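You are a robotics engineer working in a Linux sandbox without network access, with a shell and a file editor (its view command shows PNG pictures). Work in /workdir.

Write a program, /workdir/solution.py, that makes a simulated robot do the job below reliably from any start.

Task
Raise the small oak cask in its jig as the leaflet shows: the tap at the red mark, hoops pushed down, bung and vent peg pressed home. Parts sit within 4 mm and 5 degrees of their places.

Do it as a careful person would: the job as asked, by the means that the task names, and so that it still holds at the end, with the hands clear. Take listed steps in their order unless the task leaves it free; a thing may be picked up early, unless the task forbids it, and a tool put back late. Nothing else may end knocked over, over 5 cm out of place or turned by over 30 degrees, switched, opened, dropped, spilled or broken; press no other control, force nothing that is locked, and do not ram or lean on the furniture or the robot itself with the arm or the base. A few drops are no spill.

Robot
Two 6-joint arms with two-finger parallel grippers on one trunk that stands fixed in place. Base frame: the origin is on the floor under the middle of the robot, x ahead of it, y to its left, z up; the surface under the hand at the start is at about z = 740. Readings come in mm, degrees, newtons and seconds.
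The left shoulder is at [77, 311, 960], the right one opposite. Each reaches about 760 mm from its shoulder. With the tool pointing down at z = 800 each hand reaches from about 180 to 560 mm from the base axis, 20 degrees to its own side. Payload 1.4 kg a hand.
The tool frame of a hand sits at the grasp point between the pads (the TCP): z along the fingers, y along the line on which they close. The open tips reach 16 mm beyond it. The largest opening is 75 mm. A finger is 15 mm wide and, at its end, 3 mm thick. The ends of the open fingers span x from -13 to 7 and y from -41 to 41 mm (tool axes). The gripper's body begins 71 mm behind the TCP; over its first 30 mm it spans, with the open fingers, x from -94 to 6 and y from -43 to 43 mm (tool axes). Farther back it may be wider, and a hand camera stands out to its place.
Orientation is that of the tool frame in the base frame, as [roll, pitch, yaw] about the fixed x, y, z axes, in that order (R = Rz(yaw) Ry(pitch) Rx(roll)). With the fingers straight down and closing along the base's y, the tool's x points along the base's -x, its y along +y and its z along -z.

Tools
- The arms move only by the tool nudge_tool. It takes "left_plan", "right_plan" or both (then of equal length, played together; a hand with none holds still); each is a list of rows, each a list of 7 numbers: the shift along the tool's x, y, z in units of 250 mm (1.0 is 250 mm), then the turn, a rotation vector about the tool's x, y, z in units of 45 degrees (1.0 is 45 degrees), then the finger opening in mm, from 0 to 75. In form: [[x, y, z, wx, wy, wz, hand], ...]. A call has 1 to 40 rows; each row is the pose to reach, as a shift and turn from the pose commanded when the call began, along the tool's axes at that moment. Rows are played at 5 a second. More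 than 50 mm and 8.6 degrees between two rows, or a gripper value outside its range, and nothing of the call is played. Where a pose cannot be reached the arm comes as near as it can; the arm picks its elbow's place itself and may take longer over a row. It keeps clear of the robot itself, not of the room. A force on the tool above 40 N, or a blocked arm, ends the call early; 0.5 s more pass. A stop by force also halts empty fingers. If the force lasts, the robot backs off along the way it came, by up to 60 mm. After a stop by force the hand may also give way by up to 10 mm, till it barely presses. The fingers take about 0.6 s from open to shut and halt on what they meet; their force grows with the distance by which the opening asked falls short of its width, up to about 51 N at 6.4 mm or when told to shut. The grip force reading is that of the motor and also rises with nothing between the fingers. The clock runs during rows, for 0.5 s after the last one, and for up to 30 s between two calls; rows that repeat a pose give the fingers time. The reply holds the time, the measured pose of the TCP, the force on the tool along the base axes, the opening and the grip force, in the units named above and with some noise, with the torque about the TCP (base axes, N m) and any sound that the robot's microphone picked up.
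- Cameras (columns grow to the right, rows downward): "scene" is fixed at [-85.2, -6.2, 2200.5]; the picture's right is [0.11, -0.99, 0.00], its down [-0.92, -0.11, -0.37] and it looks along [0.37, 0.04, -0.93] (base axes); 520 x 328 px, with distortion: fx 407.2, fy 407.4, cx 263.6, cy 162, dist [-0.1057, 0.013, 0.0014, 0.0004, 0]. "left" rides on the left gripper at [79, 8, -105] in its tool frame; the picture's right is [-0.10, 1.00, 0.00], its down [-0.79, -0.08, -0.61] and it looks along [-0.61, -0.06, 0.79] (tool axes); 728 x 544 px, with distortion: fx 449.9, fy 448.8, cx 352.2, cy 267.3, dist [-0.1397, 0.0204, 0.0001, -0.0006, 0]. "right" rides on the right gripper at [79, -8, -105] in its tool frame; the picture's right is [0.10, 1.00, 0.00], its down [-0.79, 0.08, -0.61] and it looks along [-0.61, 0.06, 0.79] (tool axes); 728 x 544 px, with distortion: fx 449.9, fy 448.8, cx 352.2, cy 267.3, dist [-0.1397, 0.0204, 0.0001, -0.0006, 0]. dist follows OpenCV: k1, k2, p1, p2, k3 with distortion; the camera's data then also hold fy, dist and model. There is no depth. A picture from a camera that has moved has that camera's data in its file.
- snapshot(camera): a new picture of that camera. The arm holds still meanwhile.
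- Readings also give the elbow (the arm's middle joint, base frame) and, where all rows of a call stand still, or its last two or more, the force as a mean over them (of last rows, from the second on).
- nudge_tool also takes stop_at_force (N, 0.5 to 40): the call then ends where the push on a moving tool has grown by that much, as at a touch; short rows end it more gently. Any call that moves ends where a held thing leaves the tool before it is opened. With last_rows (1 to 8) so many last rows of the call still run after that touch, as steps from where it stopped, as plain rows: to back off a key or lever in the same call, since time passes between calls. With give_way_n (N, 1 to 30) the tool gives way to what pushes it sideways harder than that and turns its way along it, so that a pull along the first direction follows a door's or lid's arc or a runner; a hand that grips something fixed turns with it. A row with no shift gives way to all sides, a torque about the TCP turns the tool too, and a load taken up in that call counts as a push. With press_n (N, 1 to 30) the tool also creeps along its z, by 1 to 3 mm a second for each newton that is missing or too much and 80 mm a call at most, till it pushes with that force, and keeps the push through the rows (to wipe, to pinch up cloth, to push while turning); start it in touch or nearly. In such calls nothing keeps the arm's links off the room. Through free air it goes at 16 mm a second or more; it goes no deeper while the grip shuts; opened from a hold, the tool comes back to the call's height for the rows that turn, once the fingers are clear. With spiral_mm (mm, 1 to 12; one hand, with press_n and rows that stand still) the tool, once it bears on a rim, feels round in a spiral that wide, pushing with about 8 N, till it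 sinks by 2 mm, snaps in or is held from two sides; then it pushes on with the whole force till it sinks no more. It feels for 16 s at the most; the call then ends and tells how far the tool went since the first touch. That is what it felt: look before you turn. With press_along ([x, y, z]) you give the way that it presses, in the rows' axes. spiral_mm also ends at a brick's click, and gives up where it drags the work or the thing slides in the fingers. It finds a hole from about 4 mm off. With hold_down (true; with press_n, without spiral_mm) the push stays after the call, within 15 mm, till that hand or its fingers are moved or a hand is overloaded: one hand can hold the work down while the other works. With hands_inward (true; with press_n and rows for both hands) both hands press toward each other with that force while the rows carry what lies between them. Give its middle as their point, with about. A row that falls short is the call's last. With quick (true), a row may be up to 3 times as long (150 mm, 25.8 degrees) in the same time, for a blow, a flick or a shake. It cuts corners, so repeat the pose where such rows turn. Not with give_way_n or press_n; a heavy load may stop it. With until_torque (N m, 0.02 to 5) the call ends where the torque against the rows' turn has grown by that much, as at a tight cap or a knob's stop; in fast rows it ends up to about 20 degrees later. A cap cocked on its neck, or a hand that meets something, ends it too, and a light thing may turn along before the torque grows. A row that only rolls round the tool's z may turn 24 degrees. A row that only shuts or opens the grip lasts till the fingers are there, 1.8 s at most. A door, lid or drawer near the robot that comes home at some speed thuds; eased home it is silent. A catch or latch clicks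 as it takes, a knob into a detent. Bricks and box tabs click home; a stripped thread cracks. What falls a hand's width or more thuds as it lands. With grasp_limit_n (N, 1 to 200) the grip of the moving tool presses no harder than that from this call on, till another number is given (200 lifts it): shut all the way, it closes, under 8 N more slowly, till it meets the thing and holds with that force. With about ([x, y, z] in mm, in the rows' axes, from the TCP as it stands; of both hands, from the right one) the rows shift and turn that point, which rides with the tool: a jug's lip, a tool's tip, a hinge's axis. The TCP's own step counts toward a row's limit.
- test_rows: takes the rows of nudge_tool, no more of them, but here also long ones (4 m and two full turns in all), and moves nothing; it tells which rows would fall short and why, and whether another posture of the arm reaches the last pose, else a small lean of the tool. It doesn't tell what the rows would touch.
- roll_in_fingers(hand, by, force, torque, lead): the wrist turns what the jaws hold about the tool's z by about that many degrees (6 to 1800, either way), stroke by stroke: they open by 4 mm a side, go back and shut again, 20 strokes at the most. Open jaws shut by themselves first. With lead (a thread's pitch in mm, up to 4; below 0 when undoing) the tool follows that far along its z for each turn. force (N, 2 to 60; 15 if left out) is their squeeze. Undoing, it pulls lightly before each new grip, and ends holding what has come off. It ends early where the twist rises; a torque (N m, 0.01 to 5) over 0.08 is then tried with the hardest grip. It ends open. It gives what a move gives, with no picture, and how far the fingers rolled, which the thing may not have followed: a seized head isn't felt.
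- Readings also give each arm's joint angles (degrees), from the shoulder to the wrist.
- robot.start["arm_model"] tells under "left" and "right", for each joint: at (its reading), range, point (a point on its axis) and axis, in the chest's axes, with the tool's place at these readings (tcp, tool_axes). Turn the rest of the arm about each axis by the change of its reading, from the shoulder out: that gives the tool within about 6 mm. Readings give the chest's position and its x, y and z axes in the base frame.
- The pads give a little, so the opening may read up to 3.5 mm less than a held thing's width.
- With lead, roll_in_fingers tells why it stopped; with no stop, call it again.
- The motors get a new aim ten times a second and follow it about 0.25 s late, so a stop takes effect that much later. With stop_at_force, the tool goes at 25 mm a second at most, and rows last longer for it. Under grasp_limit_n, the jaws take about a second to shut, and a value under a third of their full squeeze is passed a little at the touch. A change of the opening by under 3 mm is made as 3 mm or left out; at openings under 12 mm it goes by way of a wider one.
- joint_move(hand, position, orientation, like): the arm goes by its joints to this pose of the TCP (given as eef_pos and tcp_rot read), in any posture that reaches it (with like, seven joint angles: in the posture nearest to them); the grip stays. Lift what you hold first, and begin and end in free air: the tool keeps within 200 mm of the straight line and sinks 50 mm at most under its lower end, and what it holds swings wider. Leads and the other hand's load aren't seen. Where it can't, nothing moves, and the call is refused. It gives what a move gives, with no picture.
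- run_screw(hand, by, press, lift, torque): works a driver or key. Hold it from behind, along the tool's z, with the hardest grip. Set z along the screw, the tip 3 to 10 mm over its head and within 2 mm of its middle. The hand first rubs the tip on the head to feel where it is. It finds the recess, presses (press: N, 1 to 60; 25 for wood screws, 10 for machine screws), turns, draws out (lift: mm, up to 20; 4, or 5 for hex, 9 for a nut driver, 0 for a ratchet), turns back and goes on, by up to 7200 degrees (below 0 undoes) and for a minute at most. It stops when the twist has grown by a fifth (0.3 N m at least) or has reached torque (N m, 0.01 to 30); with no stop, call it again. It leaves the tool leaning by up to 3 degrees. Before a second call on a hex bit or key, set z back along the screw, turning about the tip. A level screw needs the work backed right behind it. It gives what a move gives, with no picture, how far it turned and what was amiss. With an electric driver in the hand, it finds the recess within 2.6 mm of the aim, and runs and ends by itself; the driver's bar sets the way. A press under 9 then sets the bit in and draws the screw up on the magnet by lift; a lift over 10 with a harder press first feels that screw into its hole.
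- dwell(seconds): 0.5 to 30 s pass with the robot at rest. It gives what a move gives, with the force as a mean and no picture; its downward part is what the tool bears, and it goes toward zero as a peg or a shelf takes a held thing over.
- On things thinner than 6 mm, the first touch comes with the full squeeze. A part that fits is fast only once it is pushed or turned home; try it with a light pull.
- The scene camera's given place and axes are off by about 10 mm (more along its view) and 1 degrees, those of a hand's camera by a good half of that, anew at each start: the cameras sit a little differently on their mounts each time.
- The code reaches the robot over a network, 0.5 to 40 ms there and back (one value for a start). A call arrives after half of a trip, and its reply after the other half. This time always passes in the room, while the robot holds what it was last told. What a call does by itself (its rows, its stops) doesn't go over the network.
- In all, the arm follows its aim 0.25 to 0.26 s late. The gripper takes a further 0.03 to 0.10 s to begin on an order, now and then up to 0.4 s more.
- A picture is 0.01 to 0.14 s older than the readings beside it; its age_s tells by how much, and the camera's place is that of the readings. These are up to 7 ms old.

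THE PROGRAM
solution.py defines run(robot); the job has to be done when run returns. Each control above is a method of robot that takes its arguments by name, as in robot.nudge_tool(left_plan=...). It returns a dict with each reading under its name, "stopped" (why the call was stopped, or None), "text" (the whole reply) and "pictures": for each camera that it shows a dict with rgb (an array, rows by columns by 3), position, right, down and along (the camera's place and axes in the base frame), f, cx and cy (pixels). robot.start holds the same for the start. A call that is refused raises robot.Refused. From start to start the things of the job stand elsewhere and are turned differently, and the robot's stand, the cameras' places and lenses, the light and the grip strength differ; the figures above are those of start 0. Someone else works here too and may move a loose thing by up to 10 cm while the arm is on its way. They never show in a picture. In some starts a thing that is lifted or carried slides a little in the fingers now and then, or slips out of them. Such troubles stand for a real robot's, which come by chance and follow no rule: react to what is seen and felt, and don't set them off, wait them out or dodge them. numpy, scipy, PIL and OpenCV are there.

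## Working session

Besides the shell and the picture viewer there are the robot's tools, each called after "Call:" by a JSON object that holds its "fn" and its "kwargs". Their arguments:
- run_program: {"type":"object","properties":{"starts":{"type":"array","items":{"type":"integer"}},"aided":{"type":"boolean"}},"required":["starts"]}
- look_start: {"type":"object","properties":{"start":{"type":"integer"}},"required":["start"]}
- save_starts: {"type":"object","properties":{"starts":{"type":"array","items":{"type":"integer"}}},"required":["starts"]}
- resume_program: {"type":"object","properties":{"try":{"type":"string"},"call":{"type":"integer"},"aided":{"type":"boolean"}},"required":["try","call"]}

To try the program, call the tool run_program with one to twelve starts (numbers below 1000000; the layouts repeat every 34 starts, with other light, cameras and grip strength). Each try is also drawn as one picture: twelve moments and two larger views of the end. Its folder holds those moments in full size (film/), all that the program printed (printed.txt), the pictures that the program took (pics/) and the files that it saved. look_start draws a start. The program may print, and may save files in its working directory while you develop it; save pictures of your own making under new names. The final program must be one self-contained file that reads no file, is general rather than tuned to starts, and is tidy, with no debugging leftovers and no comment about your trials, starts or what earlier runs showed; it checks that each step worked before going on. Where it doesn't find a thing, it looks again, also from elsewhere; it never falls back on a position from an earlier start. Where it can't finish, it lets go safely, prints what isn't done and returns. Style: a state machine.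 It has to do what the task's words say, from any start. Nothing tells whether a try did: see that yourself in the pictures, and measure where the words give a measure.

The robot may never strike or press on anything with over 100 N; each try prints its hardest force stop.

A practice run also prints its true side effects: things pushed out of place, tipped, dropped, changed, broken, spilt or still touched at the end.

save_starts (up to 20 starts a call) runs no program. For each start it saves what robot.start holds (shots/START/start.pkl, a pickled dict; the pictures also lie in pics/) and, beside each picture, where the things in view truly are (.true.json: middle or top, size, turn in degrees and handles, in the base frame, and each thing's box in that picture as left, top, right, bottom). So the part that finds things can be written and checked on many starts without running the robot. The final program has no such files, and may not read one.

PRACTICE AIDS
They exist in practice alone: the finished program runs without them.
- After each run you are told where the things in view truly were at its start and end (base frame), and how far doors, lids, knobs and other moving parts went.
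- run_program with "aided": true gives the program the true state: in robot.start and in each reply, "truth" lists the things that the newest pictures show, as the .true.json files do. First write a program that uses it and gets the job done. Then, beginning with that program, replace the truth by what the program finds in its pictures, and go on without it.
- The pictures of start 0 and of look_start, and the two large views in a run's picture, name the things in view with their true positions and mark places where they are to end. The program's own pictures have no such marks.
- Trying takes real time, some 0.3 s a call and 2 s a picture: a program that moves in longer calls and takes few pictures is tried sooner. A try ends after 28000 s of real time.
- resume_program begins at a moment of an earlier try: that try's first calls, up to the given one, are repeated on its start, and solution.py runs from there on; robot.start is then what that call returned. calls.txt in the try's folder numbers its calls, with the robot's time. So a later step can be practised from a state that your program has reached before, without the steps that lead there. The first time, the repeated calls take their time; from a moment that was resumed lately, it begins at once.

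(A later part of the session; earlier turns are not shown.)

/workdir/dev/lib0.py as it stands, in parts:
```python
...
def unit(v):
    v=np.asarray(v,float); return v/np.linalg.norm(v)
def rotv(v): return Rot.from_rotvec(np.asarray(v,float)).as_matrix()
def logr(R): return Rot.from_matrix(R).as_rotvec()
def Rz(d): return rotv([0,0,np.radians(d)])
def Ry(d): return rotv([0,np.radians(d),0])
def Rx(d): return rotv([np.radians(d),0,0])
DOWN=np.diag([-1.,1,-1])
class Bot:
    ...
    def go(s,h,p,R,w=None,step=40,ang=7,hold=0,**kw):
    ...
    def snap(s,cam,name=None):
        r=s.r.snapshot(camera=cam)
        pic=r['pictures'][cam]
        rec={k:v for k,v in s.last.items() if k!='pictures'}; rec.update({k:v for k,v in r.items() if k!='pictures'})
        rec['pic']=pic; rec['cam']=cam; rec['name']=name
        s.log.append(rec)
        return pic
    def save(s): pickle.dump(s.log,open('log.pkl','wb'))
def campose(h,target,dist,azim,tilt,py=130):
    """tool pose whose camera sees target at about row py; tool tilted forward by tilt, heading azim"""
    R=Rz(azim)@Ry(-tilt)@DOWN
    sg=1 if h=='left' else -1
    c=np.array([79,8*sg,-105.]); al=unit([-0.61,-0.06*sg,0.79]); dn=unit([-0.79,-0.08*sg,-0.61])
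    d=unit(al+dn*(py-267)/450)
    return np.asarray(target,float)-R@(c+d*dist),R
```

Call:
{"fn": "run_program", "kwargs": {"starts": [0], "aided": true}}

```text
start 0: the program ran to its end; ended at 8 s after 12 calls; force stops 0; side effects: none; picture: runs/004_start0/film.png
truly, at the start (base frame, mm): tap stave middle [304.0, -11.0, 821.0], turned -73.0 degrees; oak stave middle [332.0, -57.0, 821.0], turned -73.0 degrees; oak stave middle [347.0, -106.0, 821.0], turned -73.0 degrees; oak stave middle [361.0, -156.0, 821.0], turned -73.0 degrees; oak stave middle [376.0, -206.0, 821.0], turned -73.0 degrees; oak stave middle [452.0, 502.0, 821.0], turned -110.0 degrees; oak stave middle [434.0, 454.0, 821.0], turned -110.0 degrees; oak stave middle [417.0, 404.0, 821.0], turned -110.0 degrees; oak stave middle [398.0, 356.0, 821.0], turned -110.0 degrees; oak stave middle [379.0, 307.0, 821.0], turned -110.0 degrees; iron hoop middle [601.0, 271.0, 750.0], turned -75.0 degrees; iron hoop middle [625.0, 475.0, 750.0], turned -108.0 degrees; copper hoop middle [702.0, -276.0, 748.0], turned -114.0 degrees; cask bottom middle [641.0, 84.0, 751.0], turned -83.0 degrees; cask head middle [581.0, -72.0, 750.0], turned -94.0 degrees; rubber bung middle [505.0, -397.0, 761.0], turned -121.0 degrees
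truly, at the end (base frame, mm): tap stave middle [304.0, -11.0, 821.0], turned -73.0 degrees; oak stave middle [332.0, -57.0, 821.0], turned -73.0 degrees; oak stave middle [347.0, -106.0, 821.0], turned -73.0 degrees; oak stave middle [361.0, -156.0, 821.0], turned -73.0 degrees; oak stave middle [376.0, -206.0, 821.0], turned -73.0 degrees; oak stave middle [452.0, 502.0, 821.0], turned -110.0 degrees; oak stave middle [434.0, 454.0, 821.0], turned -110.0 degrees; oak stave middle [417.0, 404.0, 821.0], turned -110.0 degrees; oak stave middle [398.0, 356.0, 821.0], turned -110.0 degrees; oak stave middle [379.0, 307.0, 821.0], turned -110.0 degrees; iron hoop middle [601.0, 271.0, 750.0], turned -75.0 degrees; iron hoop middle [625.0, 475.0, 750.0], turned -108.0 degrees; copper hoop middle [702.0, -276.0, 748.0], turned -114.0 degrees; cask bottom middle [641.0, 84.0, 751.0], turned -83.0 degrees; cask head middle [581.0, -72.0, 750.0], turned -94.0 degrees; rubber bung middle [505.0, -397.0, 761.0], turned -121.0 degrees
 -174.4   49.2] [ -3.8  11.7 -21.9] F [-3.9, -1.8, -2.8] w 74.9 None [] t 6.3
1.1279845237731934
go right [724.7 -69.1 957.2] err [-306.1 -157.    64.4] [ -5.1  15.3 -20.9] F [2.1, 0.8, 1.0] w 74.9 None [] t 7.8
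0.8828837871551514
taken
[{'name': 'tap stave', 'centre': [304.0, -11.0, 821.0], 'size': [43.0, 44.0, 150.0], 'yaw': -73.0, 'tilt': 1, 'foot_top_z': [745.0, 896.0]}, {'name': 'oak stave', 'centre': [332.0, -57.0, 821.0], 'size': [43.0, 17.0, 150.0], 'yaw': -73.0, 'tilt': 1, 'foot_top_z': [746.0, 896.0]}, {'name': 'oak stave', 'centre': [347.0, -106.0, 821.0], 'size': [43.0, 17.0, 150.0], 'yaw': -73.0, 'tilt': 1, 'foot_top_z': [746.0, 896.0]}, {'name': 'oak stave', 'centre': [361.0, -156.0, 821.0], 'size': [43.0, 17.0, 150.0], 'yaw': -73.0, 'tilt': 1, 'foot_top_z': [746.0, 896.0]}, {'name': 'oak stave', 'centre': [376.0, -206.0, 821.0], 'size': [43.0, 17.0, 150.0], 'yaw': -73.0, 'tilt': 1, 'foot_top_z': [746.0, 896.0]}, {'name': 'oak stave', 'centre': [452.0, 502.0, 821.0], 'size': [43.0, 17.0, 150.0], 'yaw': -110.0, 'tilt': 1, 'foot_top_z': [746.0, 896.0]}, {'name': 'oak stave', 'centre': [434.0, 454.0, 821.0], 'size': [43.0, 17.0, 150.0], 'yaw': -110.0, 'tilt': 1, 'foot_top_z': [746.0, 896.0]}, {'name': 'oak stave', 'centre': [417.0, 404.0, 821.0], 'size': [43.0, 17.0, 150.0], 'yaw': -110.0, 'tilt': 0, 'foot_top_z': [746.0, 896.0]}, {'name': 'oak stave', 'centre': [398.0, 356.0, 821.0], 'size': [43.0, 17.0, 150.0], 'yaw': -110.0, 'tilt': 1, 'foot_top_z': [746.0, 896.0]}, {'name': 'oak stave', 'centre': [379.0, 307.0, 821.0], 'size': [43.0, 17.0, 150.0], 'yaw': -110.0, 'tilt': 1, 'foot_top_z': [746.0, 896.0]}, {'name': 'iron hoop', 'centre': [601.0, 271.0, 750.0], 'size': [130.0, 130.0, 20.0], 'yaw': -75.0, 'tilt': 0, 'foot_top_z': [740.0, 760.0]}, {'name': 'iron hoop', 'centre': [625.0, 475.0, 750.0], 'size': [130.0, 130.0, 20.0], 'yaw': -108.0, 'tilt': 0, 'foot_top_z': [740.0, 760.0]}, {'name': 'copper hoop', 'centre': [702.0, -276.0, 748.0], 'size': [140.0, 140.0, 16.0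], 'yaw': -114.0, 'tilt': 0, 'foot_top_z': [740.0, 756.0]}, {'name': 'cask bottom', 'centre': [641.0, 84.0, 751.0], 'size': [110.0, 105.0, 22.0], 'yaw': -83.0, 'tilt': 0, 'foot_top_z': [740.0, 762.0]}, {'name': 'cask head', 'centre': [581.0, -72.0, 750.0], 'size': [111.0, 111.0, 21.0], 'yaw': -94.0, 'tilt': 0, 'foot_top_z': [740.0, 761.0]}, {'name': 'rubber bung', 'centre': [505.0, -397.0, 761.0], 'size': [30.0, 29.0, 28.0], 'yaw': -121.0, 'tilt': 0, 'foot_top_z': [747.0, 775.0]}]
```

```bash
cd /workdir/runs/004_start0; ls . pics film; cut -c1-260 printed.txt; cat calls.txt | cut -c1-200
```

```text
.:
calls.txt
film
film.png
log.pkl
pics
printed.txt
solution.py

film:
00_0s.png
01_0s.png
02_6s.png
03_6s.png
04_6s.png
05_6s.png
06_8s.png
07_8s.png
08_8s.png
09_8s.png
10_8s.png
11_8s.png

pics:
000_left.json
000_left.png
000_right.json
000_right.png
000_scene.json
000_scene.png
003_right.json
003_right.png
005_right.json
005_right.png
007_right.json
007_right.png
010_right.json
010_right.png
012_right.json
012_right.png
013_scene.json
013_scene.png
go right [ 307.9 -129.3 1036.4] err [ 0.3  0.  -5.7] [ 0.4 -0.7 -0.1] F [-1.6, -0.1, -1.2] w 74.9 None [] t 0.8
clock: 0.8
left_eef_pos: [262.7, 465.5, 1002.5]
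left_tcp_rot: [179.4, -0.4, -179.8]
left_wrist_force: [0.7, -0.2, 0.4]
left_moment: [0.02, -0.03, 0.0]
left_width: 74.9
left_grasp_force: 0.0
left_joint angles: [-33.5, 5.6, 0.0, 93.7, 80.7, 90.7, -33.3]
left_elbow: [98.2, 325.1, 1223.1]
right_eef_pos: [308.2, -129.3, 1030.7]
right_tcp_rot: [178.7, 1.1, -179.9]
right_wrist_force: [-1.6, -0.1, -1.2]
right_moment: [0.0, 0.0, -0.01]
right_width: 74.9
right_grasp_force: 0.1
right_joint angles: [30.0, 14.4, 0.0, 76.6, 87.4, 89.4, 29.9]
right_elbow: [133.9, -257.1, 1215.9]
right hand out of reach, approached as far as the arm can: row 1 (row 1: joint 4 at its end (1 is at the shoulder); short by 8.0 mm and 0.0 degrees)
right joints allow a turn about the tool's z of: [90.0, -150.0]
chest position: [-0.0, -0.1, 959.9]
chest axes: [[1.0, 0.0, 0.0], [0.0, 1.0, 0.0], [0.0, 0.0, 1.0]] dict_keys(['stopped', 'text', 'clock', 'left_eef_pos', 'left_tcp_rot', 'left_wrist_force', 'left_moment', 'left_width', 'left_grasp_force', 'left_joint angles', 'left_elbow', 'right_eef_pos', 'rig
go right [ 620.2  -70.4 1064.6] err [-111.1  -17.1   -4.5] [-0.7 10.9 -8.7] F [0.9, 0.2, 0.3] w 74.9 None [] t 2.5
1.1803665161132812
go right [ 742.1   49.4 1017. ] err [-232.9 -136.5   25.4] [ -5.3  17.5 -18.4] F [-1.6, -0.8, -1.4] w 74.9 None [] t 3.3
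0.8661143779754639
go right [ 720.8  -81.4 1017. ] err [-272.5 -126.3   50.2] [ -6.3  19.  -17.3] F [1.9, 0.3, 2.8] w 74.9 None [] t 4.9
0.9828441143035889
go right [741.7  70.1 957.2] err [-249.5 -174.4   49.2] [ -3.8  11.7 -21.9] F [-3.9, -1.8, -2.8] w 74.9 None [] t 6.3
1.1279845237731934
go right [724.7 -69.1 957.2] err [-306.1 -157.    64.4] [ -5.1  15.3 -20.9] F [2.1, 0.8, 1.0] w 74.9 None [] t 7.8
0.8828837871551514
taken
[{'name': 'tap stave', 'centre': [304.0, -11.0, 821.0], 'size': [43.0, 44.0, 150.0], 'yaw': -73.0, 'tilt': 1, 'foot_top_z': [745.0, 896.0]}, {'name': 'oak stave', 'centre': [332.0, -57.0, 821.0], 'size': [43.0, 17.0, 150.0], 'yaw': -73.0, 'tilt': 1, 'foot_top_
1 0.8 s nudge_tool
2 2.5 s nudge_tool
3 2.5 s snapshot
4 3.3 s nudge_tool
5 3.3 s snapshot
6 4.9 s nudge_tool
7 4.9 s snapshot
8 6.3 s nudge_tool
9 6.3 s snapshot
10 7.8 s nudge_tool
11 7.9 s snapshot
12 7.9 s snapshot
```

View /workdir/runs/004_start0/pics/003_right.png

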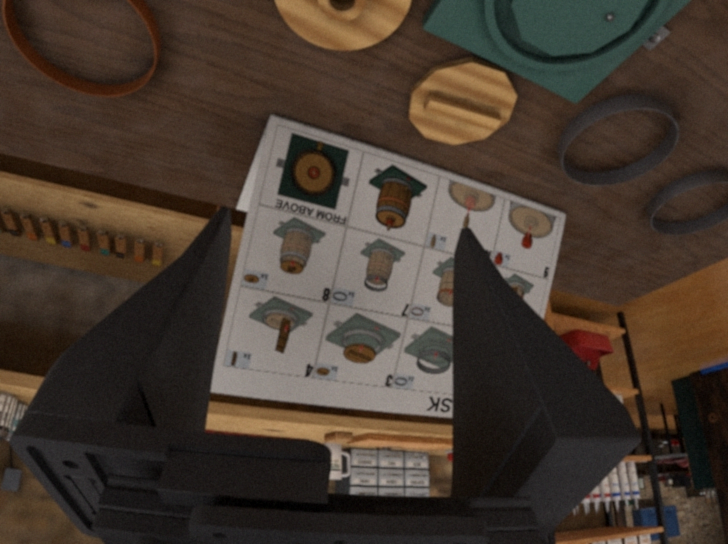

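View /workdir/runs/004_start0/film.png

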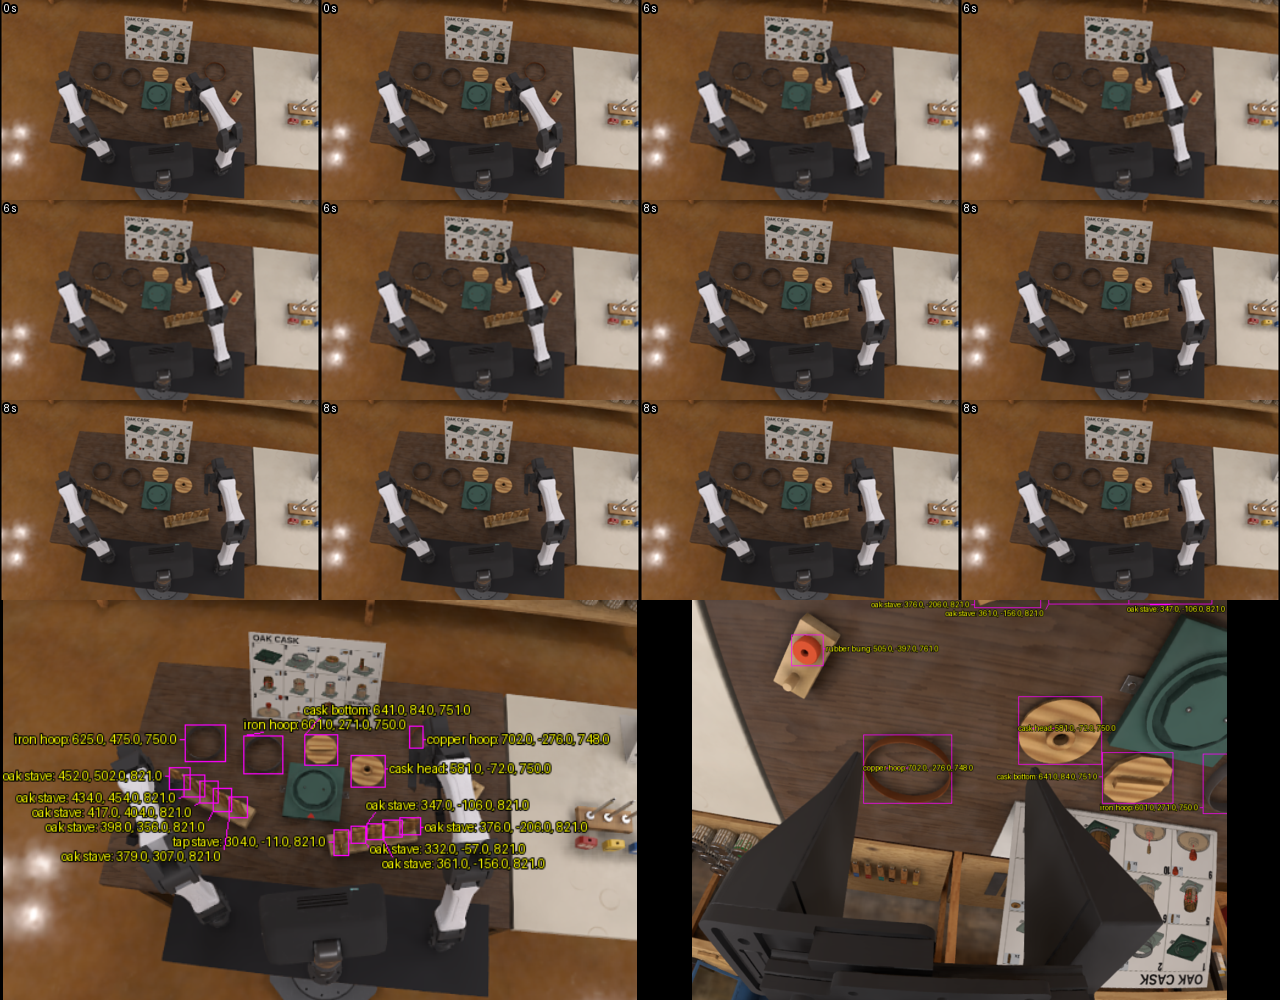

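```bash
cd /workdir; cat >> dev/lib0.py <<'EOF'
class Kin:
    IDX=[0,1,3,4,5,6]
    def __init__(s,start,h):
        m=start['arm_model'][h]; I=s.IDX
        s.o=np.array(start['chest position'])
        s.q0=np.radians(m['at'])[I]; s.ax=np.array([unit(m['axis'][i]) for i in I]); s.pt=np.array(m['point'])[I]+s.o
        s.lim=np.radians(m['range'])[I]; s.p=np.array(m['tcp'])+s.o
        s.R=Rot.from_matrix(np.array(m['tool_axes']).T).as_matrix()
    def fk(s,q,full=False):
        R=np.eye(3); t=np.zeros(3); A=[];P=[]
        for k in range(6):
            A.append(R@s.ax[k]); P.append(R@s.pt[k]+t)
            G=cv2.Rodrigues(s.ax[k]*(q[k]-s.q0[k]))[0]
            t=t+R@(s.pt[k]-G@s.pt[k]); R=R@G
        p=R@s.p+t
        if full: return p,R@s.R,np.array(A),np.array(P)
        return p,R@s.R
    def ik(s,p,R,q=None):
        q=(s.q0 if q is None else q).copy()
        for it in range(60):
            pp,RR,A,P=s.fk(q,True)
            e=np.r_[(p-pp)/300,cv2.Rodrigues(R@RR.T)[0].ravel()]
            if np.abs(e).max()<1e-5: return q,np.degrees(np.minimum(q-s.lim[:,0],s.lim[:,1]-q).min())
            J=np.r_[np.cross(A,pp-P).T/300,A.T]
            d=np.linalg.solve(J.T@J+1e-4*np.eye(6),J.T@e)
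            q=q+d*min(1,0.4/np.abs(d).max())
        return q,-999
EOF
python3 - <<'EOF'
import sys; sys.path.insert(0,'dev')
from lib0 import *
s=pickle.load(open('shots/0/start.pkl','rb'))
K=Kin(s,'right')
L=pickle.load(open('runs/004_start0/log.pkl','rb'))
for r in L:
    q=np.radians(r['right_joint angles'])[K.IDX]
    p,R=K.fk(q)
    print(np.degrees(q),np.round(p-r['right_eef_pos'],1),np.round(np.degrees(logr(R@Rot.from_euler('xyz',r['right_tcp_rot'],degrees=True).as_matrix().T)),2))
    pic=r['pic']; Rm=Rot.from_euler('xyz',r['right_tcp_rot'],degrees=True).as_matrix()
    print('   cam',np.round(Rm.T@(pic['position']-r['right_eef_pos']),2),np.round(Rm.T@pic['along'],4),np.round(Rm.T@pic['right'],4))
# leaflet position
pic=L[0]['pic']
def ray(pic,u):
    Kc=np.array([[pic['f'],0,pic['cx']],[0,pic['fy'],pic['cy']],[0,0,1]])
    x=cv2.undistortPoints(np.array([[u]],float),Kc,np.array(pic['dist']))[0,0]
    return unit(pic['along']+x[0]*pic['right']+x[1]*pic['down'])
for u in [(270,116),(565,213)]:
    d=ray(pic,u); print(pic['position']+d*(742-pic['position'][2])/d[2])
P=K.pt; print(P, np.linalg.norm(P[2]-P[1]),np.linalg.norm(P[3]-P[2]))
for z in [760,800,850,900,950,1000,1030,1060,1100]:
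    out=[]
    for tilt in [0,15,30,45,60]:
        ok=[x for x in range(100,900,10) if K.ik(np.array([x,-300,z]),Ry(-tilt)@DOWN)[1]>1]
        out.append((ok[0],ok[-1]) if ok else None)
    print(z,out)
EOF
```

```text
[25.1 47.  20.2 83.2 91.8  9.5] [-0.2 -0.1 -0.4] [-0.02  0.05 -0.03]
   cam [  79.1    -9.61 -105.2 ] [-0.613   0.0607  0.7877] [ 0.0971  0.9953 -0.0011]
[25.1 47.9 22.3 82.7 91.7  9.4] [-0.1 -0.2  0.1] [ 0.    0.02 -0.06]
   cam [  79.15   -9.68 -105.21] [-0.6116  0.0599  0.7889] [ 9.720e-02  9.953e-01 -3.000e-04]
[15.3 18.9 63.1 73.7 97.4 10.2] [ 0.2 -0.4 -0.5] [-0.  0.  0.]
   cam [  78.93   -9.74 -104.22] [-0.6118  0.0601  0.7887] [ 9.730e-02  9.952e-01 -4.000e-04]
[24.1 47.9 29.6 84.8 92.2 11. ] [-0.3 -0.5 -0.2] [0.02 0.03 0.05]
   cam [  79.12   -9.91 -103.48] [-0.6095  0.0606  0.7905] [ 9.820e-02  9.951e-01 -5.000e-04]
[12.7 19.3 71.5 76.  95.6 12.5] [ 0.1 -0.1  0.1] [-0.06  0.01 -0.05]
   cam [  78.84   -9.44 -104.45] [-0.6096  0.0595  0.7905] [ 9.700e-02  9.952e-01 -1.000e-04]
[12.7 19.3 71.5 76.  95.6 12.5] [ 0.1 -0.1  0.1] [-0.06  0.01 -0.05]
   cam [  201.8    163.58 -1274.56] [-0.1288  0.0857  0.9879] [-0.1118 -0.9911  0.0714]
[823.82363335 -72.5571207  742.        ]
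[881.77547375 450.28907135 742.        ]
[[  60.  -300.1  919. ]
 [  77.3 -290.1  959.9]
 [ 133.  -257.8 1215.9]
 [ 349.6 -132.3 1246.9]
 [ 384.7 -112.  1173.5]
 [ 350.8 -131.2 1137.6]] 263.97306680796066 252.24355294040723
760 [(120, 550), (180, 610), (250, 670), (310, 730), (380, 780)]
800 [(100, 540), (140, 600), (220, 670), (300, 730), (360, 780)]
850 [(100, 530), (100, 590), (130, 660), (200, 720), (350, 780)]
900 [(100, 510), (100, 580), (100, 640), (180, 710), (250, 770)]
950 [(100, 470), (100, 550), (100, 620), (140, 690), (220, 760)]
1000 [(170, 400), (130, 520), (120, 600), (100, 670), (180, 740)]
1030 [(270, 300), (160, 490), (130, 580), (110, 650), (140, 720)]
1060 [None, (210, 440), (150, 550), (120, 630), (110, 710)]
1100 [None, None, (190, 510), (140, 600), (120, 680)]
```

```bash
cd /workdir; python3 - <<'EOF'
import sys; sys.path.insert(0,'dev')
from lib0 import *
s=pickle.load(open('shots/0/start.pkl','rb'))
def ray(pic,u):
    Kc=np.array([[pic['f'],0,pic['cx']],[0,pic['fy'],pic['cy']],[0,0,1]])
    x=cv2.undistortPoints(np.array([[u]],float),Kc,np.array(pic['dist']))[0,0]
    return unit(pic['along']+x[0]*pic['right']+x[1]*pic['down'])
pic=s['pictures']['scene']
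for u in [(203,97),(306,104),(255,158),(250,179)]:
    d=ray(pic,u); print(pic['position']+d*(742-pic['position'][2])/d[2])
for h,tgt,d,az,tl in [('right',[880,60,870],420,25,65),('right',[880,10,880],330,20,70),('left',[880,220,880],330,-5,70),('left',[900,200,940],310,-5,75),('left',[850,200,800],300,-5,60),('left',[900,50,940],330,-15,75),('left',[850,50,800],320,-15,60)]:
    p,R=campose(h,tgt,d,az,tl); q,m=Kin(s,h).ik(p,R); print(h,p.round(),np.degrees(q).round(),m)
EOF
```

```text
[748.79224351 341.6163313  742.        ]
[763.58383048 -84.10494714 742.        ]
[502.48498265  94.49215649 742.        ]
[415.01973869 102.9100379  742.        ]
right [620. -68. 928.] [ 22.  36.  91. -13.  87.  -1.] 75.2278246593286
right [689. -63. 914.] [ 21.  51.  73. -14.  91.   0.] 66.87936698624331
left [677. 241. 914.] [  6.  40.  93. -23.  91.   0.] 64.62449831990945
left [715. 219. 958.] [  8.  44.  80. -19.  93.   1.] 68.86333108696398
left [685. 217. 864.] [  8.  49.  81. -10.  93.   2.] 69.18701025913292
left [702. 107. 956.] [ 17.  46.  76. -18.  92.   1.] 70.37274861928641
left [672. 101. 867.] [19. 51. 76. -7. 93.  2.] 66.75163026174614
```

```bash
cd /workdir; cat dev/lib0.py > solution.py; cat >> solution.py <<'EOF'
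def run(robot):
    b=Bot(robot)
    h='left'
    K=Kin(robot.start,h)
    for tgt,d,az,tl in [([810,135,870],430,-20,70),([840,240,950],270,-5,80),([810,240,870],270,-5,75),([775,240,790],270,-5,65),([775,30,790],290,-20,65),([810,30,870],280,-20,75),([840,30,950],280,-20,80)]:
        p,R=campose(h,tgt,d,az,tl)
        print(K.ik(p,R)[1])
        b.go(h,p,R,hold=1)
        b.snap(h)
    b.save()
EOF
```

```text
(no output)
```

Call:
{"fn": "run_program", "kwargs": {"starts": [0]}}

```text
start 0: the program ran to its end; ended at 11 s after 14 calls; force stops 0; side effects: stave holder left tipped; picture: runs/005_start0/film.png
truly, at the start (base frame, mm): tap stave middle [304.0, -11.0, 821.0], turned -73.0 degrees; oak stave middle [332.0, -57.0, 821.0], turned -73.0 degrees; oak stave middle [347.0, -106.0, 821.0], turned -73.0 degrees; oak stave middle [361.0, -156.0, 821.0], turned -73.0 degrees; oak stave middle [376.0, -206.0, 821.0], turned -73.0 degrees; oak stave middle [452.0, 502.0, 821.0], turned -110.0 degrees; oak stave middle [434.0, 454.0, 821.0], turned -110.0 degrees; oak stave middle [417.0, 404.0, 821.0], turned -110.0 degrees; oak stave middle [398.0, 356.0, 821.0], turned -110.0 degrees; oak stave middle [379.0, 307.0, 821.0], turned -110.0 degrees; iron hoop middle [601.0, 271.0, 750.0], turned -75.0 degrees; iron hoop middle [625.0, 475.0, 750.0], turned -108.0 degrees; copper hoop middle [702.0, -276.0, 748.0], turned -114.0 degrees; cask bottom middle [641.0, 84.0, 751.0], turned -83.0 degrees; cask head middle [581.0, -72.0, 750.0], turned -94.0 degrees; rubber bung middle [505.0, -397.0, 761.0], turned -121.0 degrees
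truly, at the end (base frame, mm): tap stave middle [304.0, -11.0, 821.0], turned -73.0 degrees; oak stave middle [332.0, -57.0, 821.0], turned -73.0 degrees; oak stave middle [347.0, -106.0, 821.0], turned -73.0 degrees; oak stave middle [361.0, -156.0, 821.0], turned -73.0 degrees; oak stave middle [376.0, -206.0, 821.0], turned -73.0 degrees; oak stave middle [582.0, 462.0, 767.0], turned -105.0 degrees; oak stave middle [560.0, 407.0, 767.0], turned -110.0 degrees; oak stave middle [540.0, 359.0, 772.0], turned -111.0 degrees; oak stave middle [523.0, 310.0, 771.0], turned -110.0 degrees; oak stave middle [503.0, 261.0, 772.0], turned -111.0 degrees; iron hoop middle [602.0, 271.0, 750.0], turned -75.0 degrees; iron hoop middle [625.0, 475.0, 750.0], turned -108.0 degrees; copper hoop middle [702.0, -276.0, 748.0], turned -114.0 degrees; cask bottom middle [641.0, 84.0, 751.0], turned -83.0 degrees; cask head middle [581.0, -72.0, 750.0], turned -94.0 degrees; rubber bung middle [505.0, -397.0, 761.0], turned -121.0 degrees
40.13159846117357
go left [526.6 245.3 902.6] err [12.8  1.3 36.8] [-0.2 -6.2  0.2] F [-1.0, -0.1, 7.3] w 74.9 None [] t 3.0
55.300965651228644
go left [692.7 254.1 959.2] err [-1.2  2.6  6.3] [ 0.1 -1.2 -0.3] F [-1.7, 1.0, 0.2] w 74.9 None [] t 4.8
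48.98959796804048
go left [664.1 254.  892. ] err [0.4 2.1 7.5] [-0.1 -0.5 -0.4] F [0.7, 0.5, 0.7] w 74.9 None [] t 5.9
54.8009737182688
go left [635.1 253.5 837.2] err [ 5.   0.  12.6] [-0.3 -2.  -0.3] F [1.2, -0.1, 0.2] w 74.9 None [] t 7.1
59.30378753157009
go left [624.8  86.7 838.6] err [0.2 1.2 6.9] [-0.4 -0.8 -0.4] F [-1.7, 0.7, 0.5] w 74.9 None [] t 8.9
54.33232087371265
go left [663.4  85.  891. ] err [-3.4  0.9 -0. ] [0.1 0.6 0.1] F [-2.3, 0.3, 0.7] w 74.9 None [] t 10.1
60.24235450152868
go left [692.3  85.4 957.3] err [ -2.7   0.3 -12.5] [0.2 0.8 0.1] F [0.6, 0.2, -1.4] w 74.9 None [] t 11.3
```

```bash
cd /workdir/runs/005_start0; ls pics/*.png; python3 -c "
import pickle,cv2,numpy as np
L=pickle.load(open('log.pkl','rb'))
ims=[cv2.rotate(r['pic']['rgb'][:,:,::-1],cv2.ROTATE_180)[120:] for r in L]
cv2.imwrite('/workdir/pics/l0.png',cv2.resize(ims[0],None,fx=2,fy=2,interpolation=cv2.INTER_CUBIC))
cv2.imwrite('/workdir/pics/l1.png',np.vstack([np.hstack([ims[1+i],ims[6-i]]) for i in range(3)]))
"
```

```text
pics/000_left.png
pics/000_right.png
pics/000_scene.png
pics/002_left.png
pics/004_left.png
pics/007_left.png
pics/009_left.png
pics/011_left.png
pics/013_left.png
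pics/016_left.png
```

View /workdir/pics/l1.png

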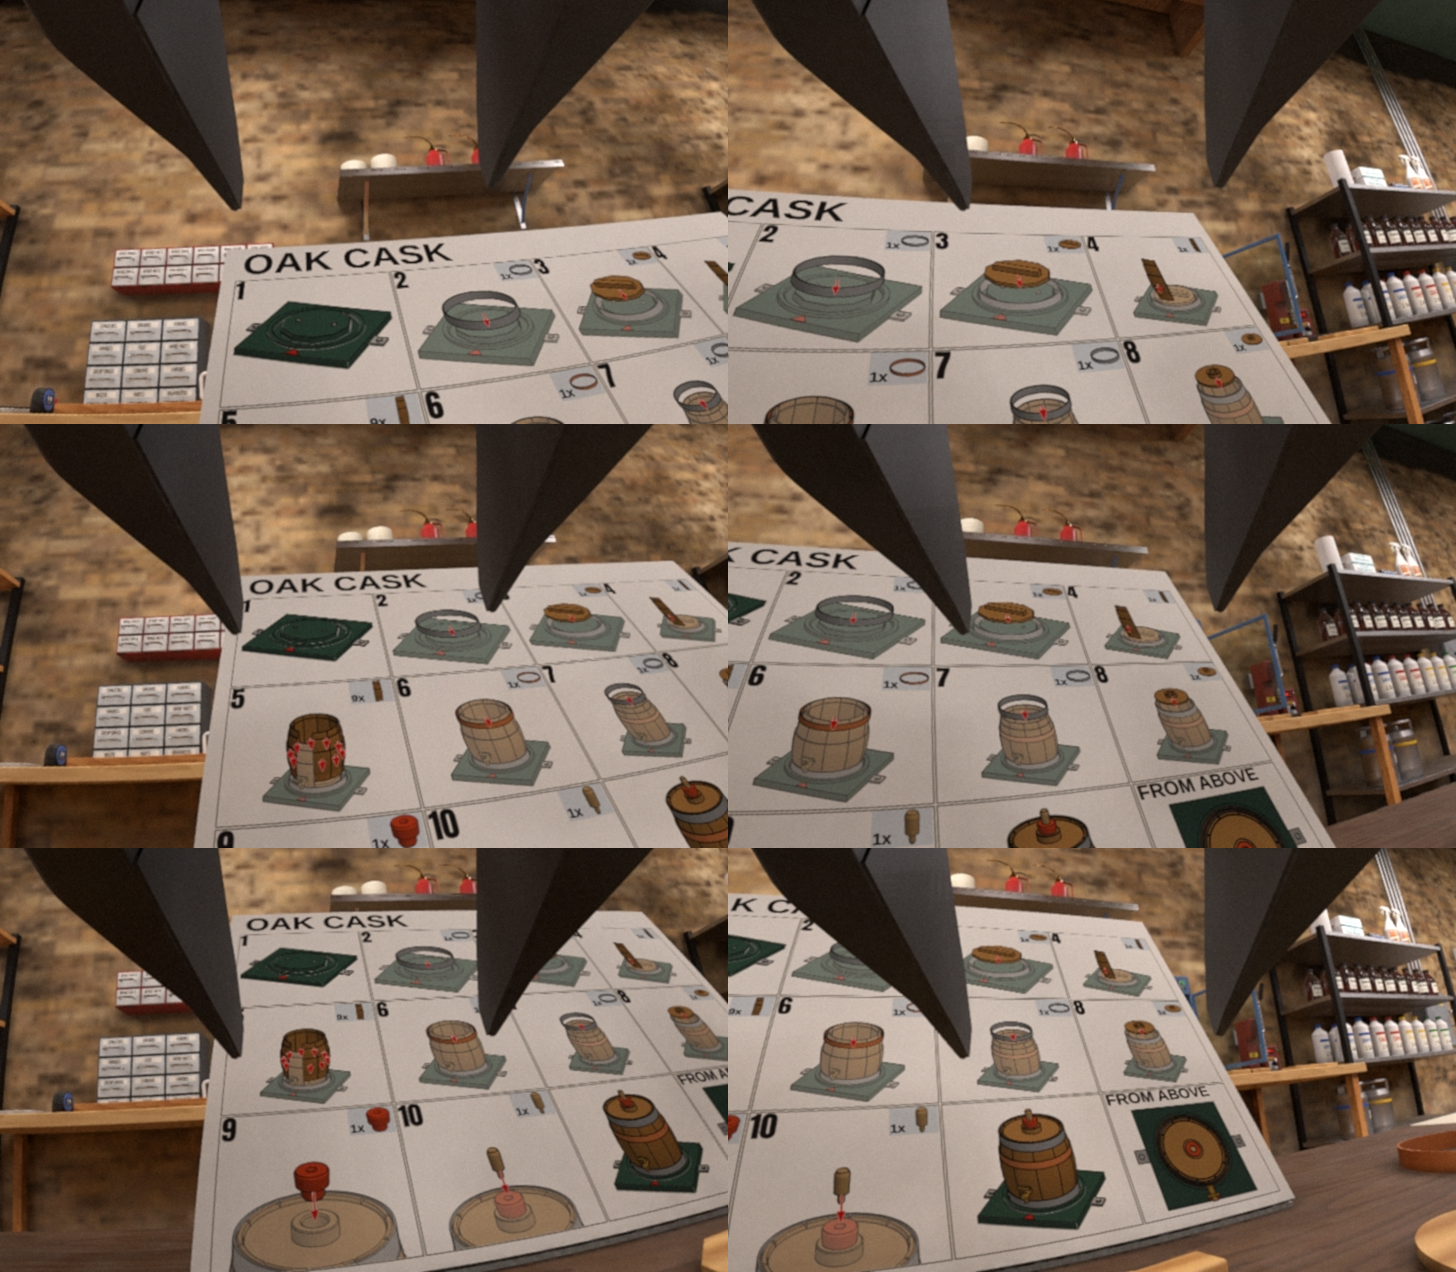

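```bash
cd /workdir/runs/005_start0; python3 -c "
import pickle,cv2,numpy as np
L=pickle.load(open('log.pkl','rb'))
ims=[cv2.rotate(r['pic']['rgb'][:,:,::-1],cv2.ROTATE_180)[120:] for r in L]
def c(i,x,y,w=200,h=150): return cv2.resize(ims[i][y:y+h,x:x+w],(520,390),interpolation=cv2.INTER_CUBIC)
t=[c(1,215,255),c(6,0,220),c(6,195,215),c(6,330,215),c(2,220,250),c(5,10,240),c(5,205,235),c(5,360,220),c(3,215,265),c(4,10,270),c(4,225,245),c(4,375,230)]
cv2.imwrite('/workdir/pics/l2.png',np.vstack([np.hstack(t[i*3:i*3+3]) for i in range(4)]))
"
```

```text
(no output)
```

View /workdir/pics/l2.png

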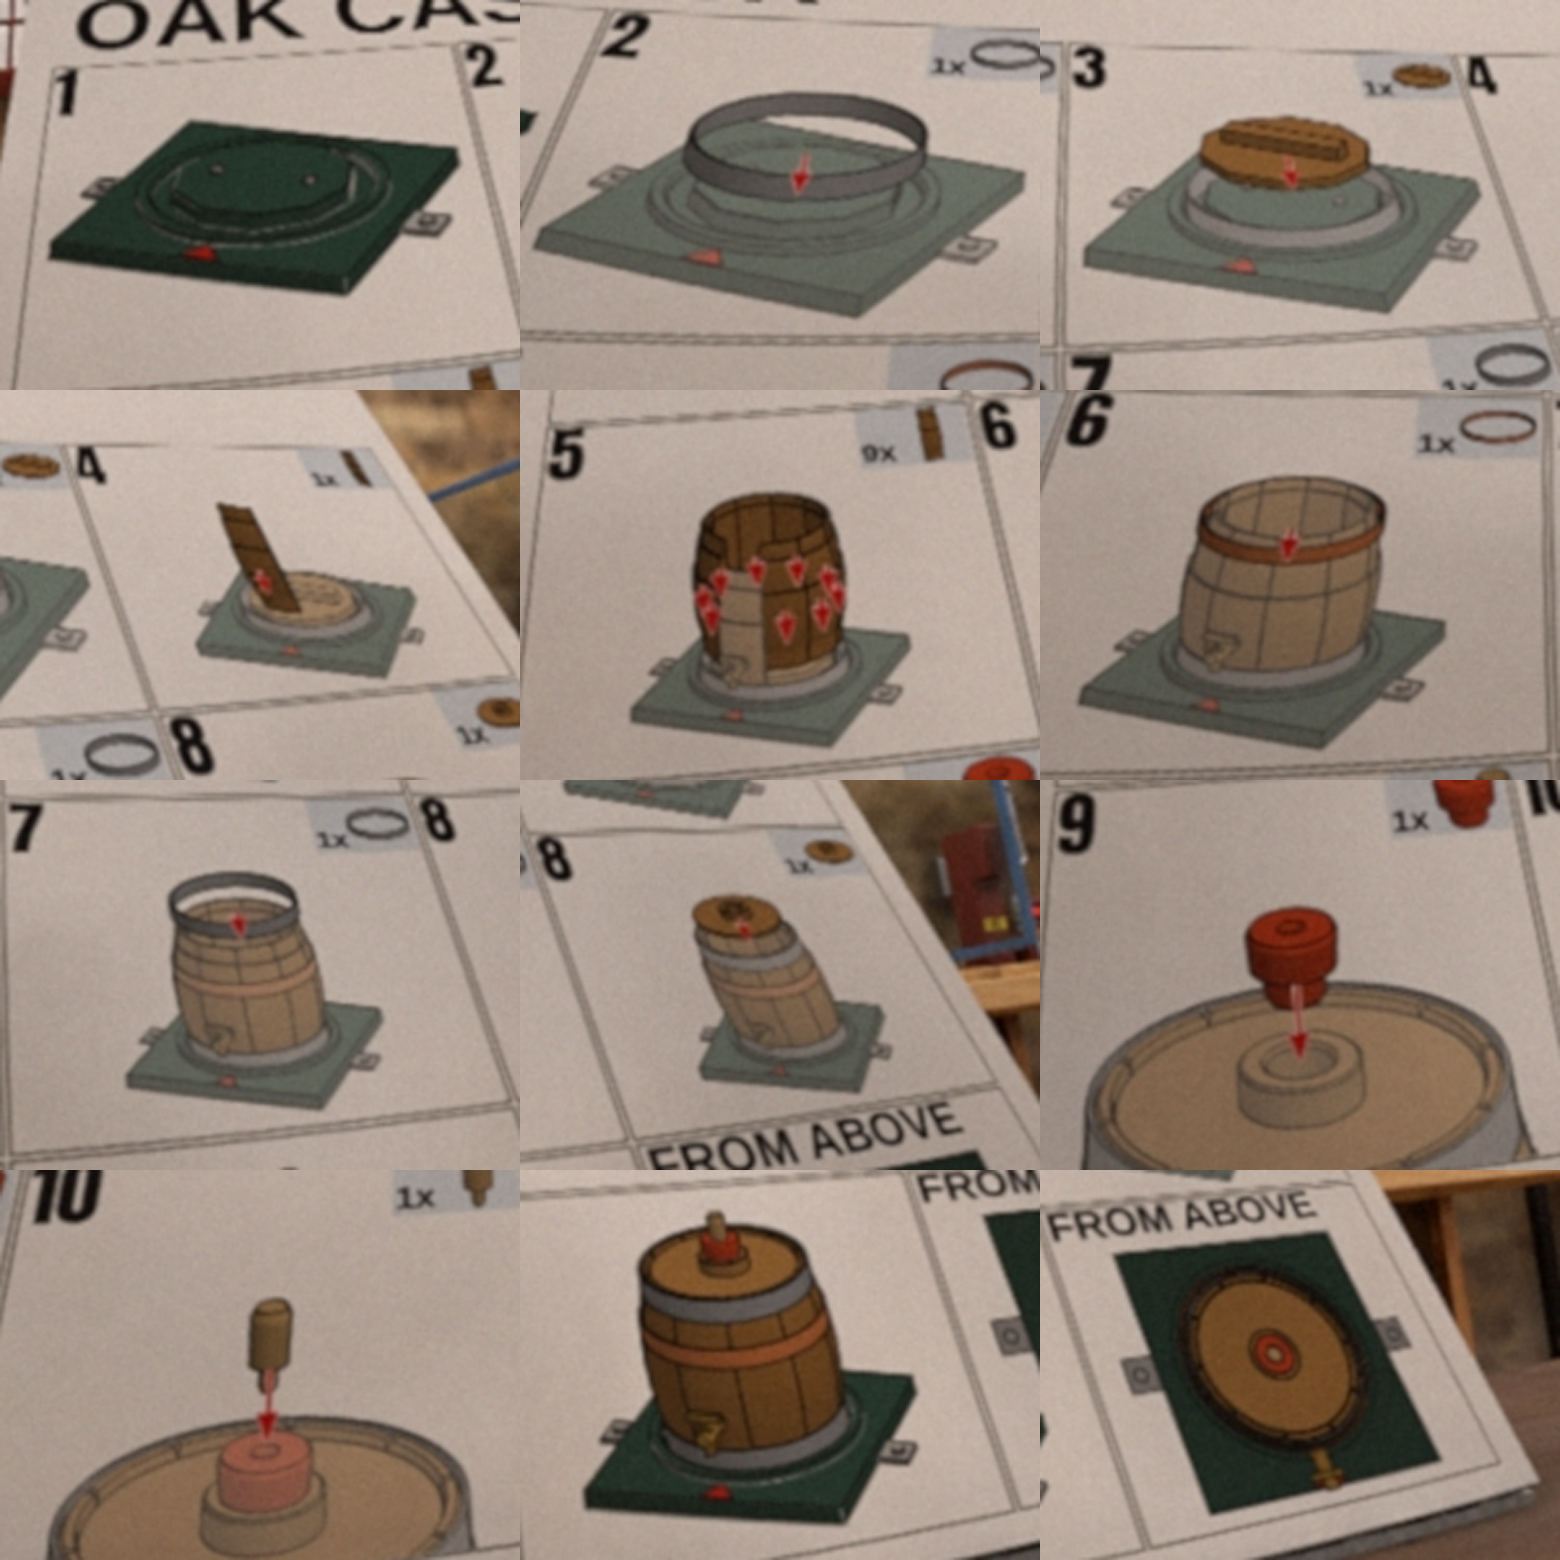

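```bash
cd /workdir; cat >> dev/lib0.py <<'EOF'
HAND=np.array([[x,y,z] for x,ys,z in [(7,41,16),(-13,41,16),(6,43,-71),(-94,43,-71),(-94,43,-130),(110,35,-115),(90,35,-80),(60,35,-95),(100,35,-145),(-45,35,-200),(-90,35,-200),(20,35,-200)] for y in (-ys,0,ys)],float)
def low(p,R): return (HAND@R.T+p)[:,2].min()
def clear(p,R,truth,m=25):
    P=HAND@R.T+p
    if P[:,2].min()<785: return False
    for t in truth:
        if 'stave' in t['name']:
            d=np.linalg.norm(P[:,:2]-t['centre'][:2],axis=1)
            if ((d<45+m)&(P[:,2]<896+m)).any(): return False
    if ((P[:,0]>730+(P[:,2]-740)*0.3)&(P[:,1]>-120)&(P[:,1]<380)&(P[:,2]<1060)).any(): return False
    return True
def path_ok(K,a,b,truth):
    q=None
    for u in np.linspace(0,1,15)[1:]:
        p=a[0]+(b[0]-a[0])*u; R=a[1]@rotv(logr(a[1].T@b[1])*u)
        q,m=K.ik(p,R,q)
        if m<2 or not clear(p,R,truth): return False
    return True
def via(b,K,h,p,R,truth):
    a=b.cmd[h]
    if path_ok(K,a,(p,R),truth): return [(p,R)]
    rng=np.random.default_rng(0)
    sg=1 if h=='left' else -1
    for k in range(60):
        u=rng.uniform(0,1); pm=a[0]+(p-a[0])*u+rng.normal(0,40,3); pm[2]=rng.uniform(980,1060)
        az=np.degrees(np.arctan2(pm[1]-300*sg,pm[0]-60))
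        Rm=Rz(az)@Ry(-rng.uniform(10,40))@DOWN
        if path_ok(K,a,(pm,Rm),truth) and path_ok(K,(pm,Rm),(p,R),truth): return [(pm,Rm),(p,R)]
def lookpose(h,target,dist,az,el,roll,py=170):
    """camera at distance dist from target, looking along heading az, el degrees below the horizon"""
    R=Rz(az)@Ry(el)
    d=R[:,0]
    sg=1 if h=='left' else -1
    c=np.array([79,8*sg,-105.]); al=unit([-0.61,-0.06*sg,0.79]); dn=unit([-0.79,-0.08*sg,-0.61])
    v=unit(al+dn*(py-267)/450); y=unit(np.array([0,1,0])-v*v[1])
    A=np.c_[v,y,np.cross(v,y)]
    Rt=R@Rx(roll)@A.T
    return np.asarray(target,float)-d*dist-Rt@c,Rt
EOF
cat dev/lib0.py > solution.py; cat >> solution.py <<'EOF'
def run(robot):
    b=Bot(robot)
    T=robot.start['truth']
    K={h:Kin(robot.start,h) for h in ('left','right')}
    rng=np.random.default_rng(1)
    def visit(h,p,R,name,cam=None):
        w=via(b,K[h],h,p,R,T)
        if not w: return False
        for pp,RR in w: b.go(h,pp,RR)
        b.last=robot.dwell(seconds=0.7)
        b.snap(cam or h,name); return True
    def views(h,name,tgt,n,dr,elr=(25,85)):
        got=0
        for k in range(3000):
            p,R=lookpose(h,tgt,rng.uniform(*dr),rng.uniform(-130,130),rng.uniform(*elr),rng.uniform(-80,80),rng.uniform(130,220))
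            if not clear(p,R,T) or K[h].ik(p,R)[1]<5: continue
            if visit(h,p,R,name): got+=1
            if got>=n: break
    def at(n): return np.array([t for t in T if t['name']==n][0]['centre'])
    home={'left':(np.array([250,480,1030.]),Rz(40)@Ry(-20)@DOWN),'right':(np.array([250,-480,1030.]),Rz(-40)@Ry(-20)@DOWN)}
    visit('right',*home['right'],'home')
    jig=[502,95,755]
    views('left','jig',jig,10,(230,330))
    views('left','jig',jig,4,(170,230))
    views('left','bottom',at('cask bottom'),4,(160,240))
    views('left','hoop',at('iron hoop'),3,(180,260))
    views('left','rackL',[417,404,830],5,(220,330),(15,80))
    visit('left',*home['left'],'home')
    views('right','jig',jig,8,(200,330))
    views('right','head',at('cask head'),4,(160,240))
    views('right','copper',at('copper hoop'),3,(180,260))
    views('right','bung',at('rubber bung')+[15,-10,0],5,(150,200),(20,85))
    views('right','tap',at('tap stave'),6,(200,280),(15,80))
    visit('right',*home['right'],'home')
    b.snap('scene','scene')
    b.save()
EOF
```

```text
(no output)
```

Call:
{"fn": "run_program", "kwargs": {"starts": [0], "aided": true}}

```text
start 0: the program ran to its end; ended at 287 s after 184 calls; force stops 0; side effects: none; picture: runs/006_start0/film.png
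truly, at the start (base frame, mm): tap stave middle [304.0, -11.0, 821.0], turned -73.0 degrees; oak stave middle [332.0, -57.0, 821.0], turned -73.0 degrees; oak stave middle [347.0, -106.0, 821.0], turned -73.0 degrees; oak stave middle [361.0, -156.0, 821.0], turned -73.0 degrees; oak stave middle [376.0, -206.0, 821.0], turned -73.0 degrees; oak stave middle [452.0, 502.0, 821.0], turned -110.0 degrees; oak stave middle [434.0, 454.0, 821.0], turned -110.0 degrees; oak stave middle [417.0, 404.0, 821.0], turned -110.0 degrees; oak stave middle [398.0, 356.0, 821.0], turned -110.0 degrees; oak stave middle [379.0, 307.0, 821.0], turned -110.0 degrees; iron hoop middle [601.0, 271.0, 750.0], turned -75.0 degrees; iron hoop middle [625.0, 475.0, 750.0], turned -108.0 degrees; copper hoop middle [702.0, -276.0, 748.0], turned -114.0 degrees; cask bottom middle [641.0, 84.0, 751.0], turned -83.0 degrees; cask head middle [581.0, -72.0, 750.0], turned -94.0 degrees; rubber bung middle [505.0, -397.0, 761.0], turned -121.0 degrees
truly, at the end (base frame, mm): tap stave middle [304.0, -11.0, 821.0], turned -73.0 degrees; oak stave middle [332.0, -57.0, 821.0], turned -73.0 degrees; oak stave middle [347.0, -106.0, 821.0], turned -73.0 degrees; oak stave middle [361.0, -156.0, 821.0], turned -73.0 degrees; oak stave middle [376.0, -206.0, 821.0], turned -73.0 degrees; oak stave middle [452.0, 502.0, 821.0], turned -110.0 degrees; oak stave middle [434.0, 454.0, 821.0], turned -110.0 degrees; oak stave middle [417.0, 404.0, 821.0], turned -110.0 degrees; oak stave middle [398.0, 356.0, 821.0], turned -110.0 degrees; oak stave middle [379.0, 307.0, 821.0], turned -110.0 degrees; iron hoop middle [601.0, 271.0, 750.0], turned -75.0 degrees; iron hoop middle [625.0, 475.0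, 750.0], turned -108.0 degrees; copper hoop middle [702.0, -276.0, 748.0], turned -114.0 degrees; cask bottom middle [641.0, 84.0, 751.0], turned -83.0 degrees; cask head middle [581.0, -72.0, 750.0], turned -94.0 degrees; rubber bung middle [505.0, -397.0, 761.0], turned -121.0 degrees
.3] F [-3.2, -1.1, 0.1] w 74.9 None [] t 191.8
go right [ 552.8 -130.5 1044.2] err [ -1.9   3.3 -11. ] [-0.2  1.3  1. ] F [-0.7, 0.3, -0.6] w 74.9 None [] t 197.6
go right [577.7 -77.8 808.2] err [ 1.9 -0.4  3. ] [ 0.  -0.6  0.1] F [-4.1, -2.7, 0.2] w 74.9 None [] t 199.9
go right [ 545.9 -105.1  828.3] err [-0.5 -1.4 -8.7] [-1.   0.7  0.4] F [2.8, 0.5, -1.2] w 74.9 None [] t 202.9
go right [ 629.4 -218.6  821.7] err [-0.3  4.9  5.3] [ 0.3 -0.8  1.1] F [-3.2, 0.3, 0.0] w 74.9 None [] t 205.8
go right [ 670.1 -294.6  835.6] err [3.  4.5 8.1] [ 0.7 -1.2 -0.2] F [-2.6, -0.1, -0.1] w 74.9 None [] t 212.8
go right [ 577.1 -230.9 1012.5] err [ 4.   1.  -6.2] [0.2 0.4 0.5] F [2.4, -0.1, 0.3] w 74.9 None [] t 217.7
go right [ 673.1 -268.2  829.1] err [2.2 1.9 6.4] [-0.8 -1.   0.5] F [-4.5, 0.6, -0.4] w 74.9 None [] t 221.5
go right [ 500.3 -416.7  813.2] err [-0.4  1.6 -5.8] [ 0.3  1.4 -0.5] F [1.6, -1.3, -1.6] w 74.9 None [] t 224.5
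go right [ 514.9 -404.9  809.6] err [ 1.4 -0.4  4.7] [ 0.3 -1.1 -0.5] F [-2.7, 1.8, 0.5] w 74.9 None [] t 228.2
go right [ 465.2 -403.9  810.1] err [-1.5  1.3 -6.6] [ 0.1  1.2 -0.3] F [1.1, -0.2, -0.7] w 74.9 None [] t 232.2
go right [ 518.7 -425.7  818.7] err [ 1.6 -0.4  4.8] [-1.  -0.8  0.5] F [0.4, -0.7, -0.4] w 74.9 None [] t 237.7
go right [ 512.1 -388.3  818.9] err [-1.9  0.1 -7. ] [ 0.8  1.2 -0.6] F [3.4, -1.4, -0.3] w 74.9 None [] t 241.5
go right [ 571.9 -400.2  991.9] err [ 0.3  1.1 -5.4] [-0.1  0.3 -0.4] F [-0.3, 0.0, -0.5] w 74.9 None [] t 245.6
go right [293.8 -21.1 965.7] err [ 2.6 -0.8  5.6] [ 0.3 -1.6  0.1] F [1.6, 0.4, 0.5] w 74.9 None [] t 248.6
go right [2.9210e+02 1.0000e+00 1.0451e+03] err [ 0.8 -0.7 -3.8] [-0.5  0.9 -0.4] F [1.0, 1.3, 0.5] w 74.9 None [] t 253.2
go right [299.5 -26.6 956.8] err [ 0.2 -0.1  5.4] [ 1.1  0.3 -0.7] F [0.7, -0.5, 1.1] w 74.9 None [] t 256.8
go right [ 262.1   36.1 1045.1] err [-0.5  0.  -3.2] [-0.9  0.4  0.4] F [0.2, 1.4, 1.1] w 74.9 None [] t 261.4
go right [249.1  31.6 960.1] err [ 0.4 -0.1  1. ] [ 0.3 -0.7  0.8] F [-1.0, -1.4, -1.2] w 74.9 None [] t 265.1
go right [261.1 -22.6 950.4] err [ 1.6 -1.2 -2.4] [-1.2 -0.1 -0.6] F [1.0, 0.6, 0.5] w 74.9 None [] t 271.2
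go right [252.6 -82.7 938.9] err [-0.8 -0.  -1.4] [-0.6  0.5 -0.6] F [1.6, 1.1, 0.8] w 74.9 None [] t 274.2
go right [297.  -29.5 969.1] err [-1.4  0.5 -3. ] [-1.   0.3  0.5] F [2.4, 1.6, 1.0] w 74.9 None [] t 281.2
go right [ 250. -480. 1030.] err [-6.3  3.8 -0.1] [ 0.3  0.9 -0.4] F [0.3, -0.7, -0.6] w 74.9 None [] t 285.6
```

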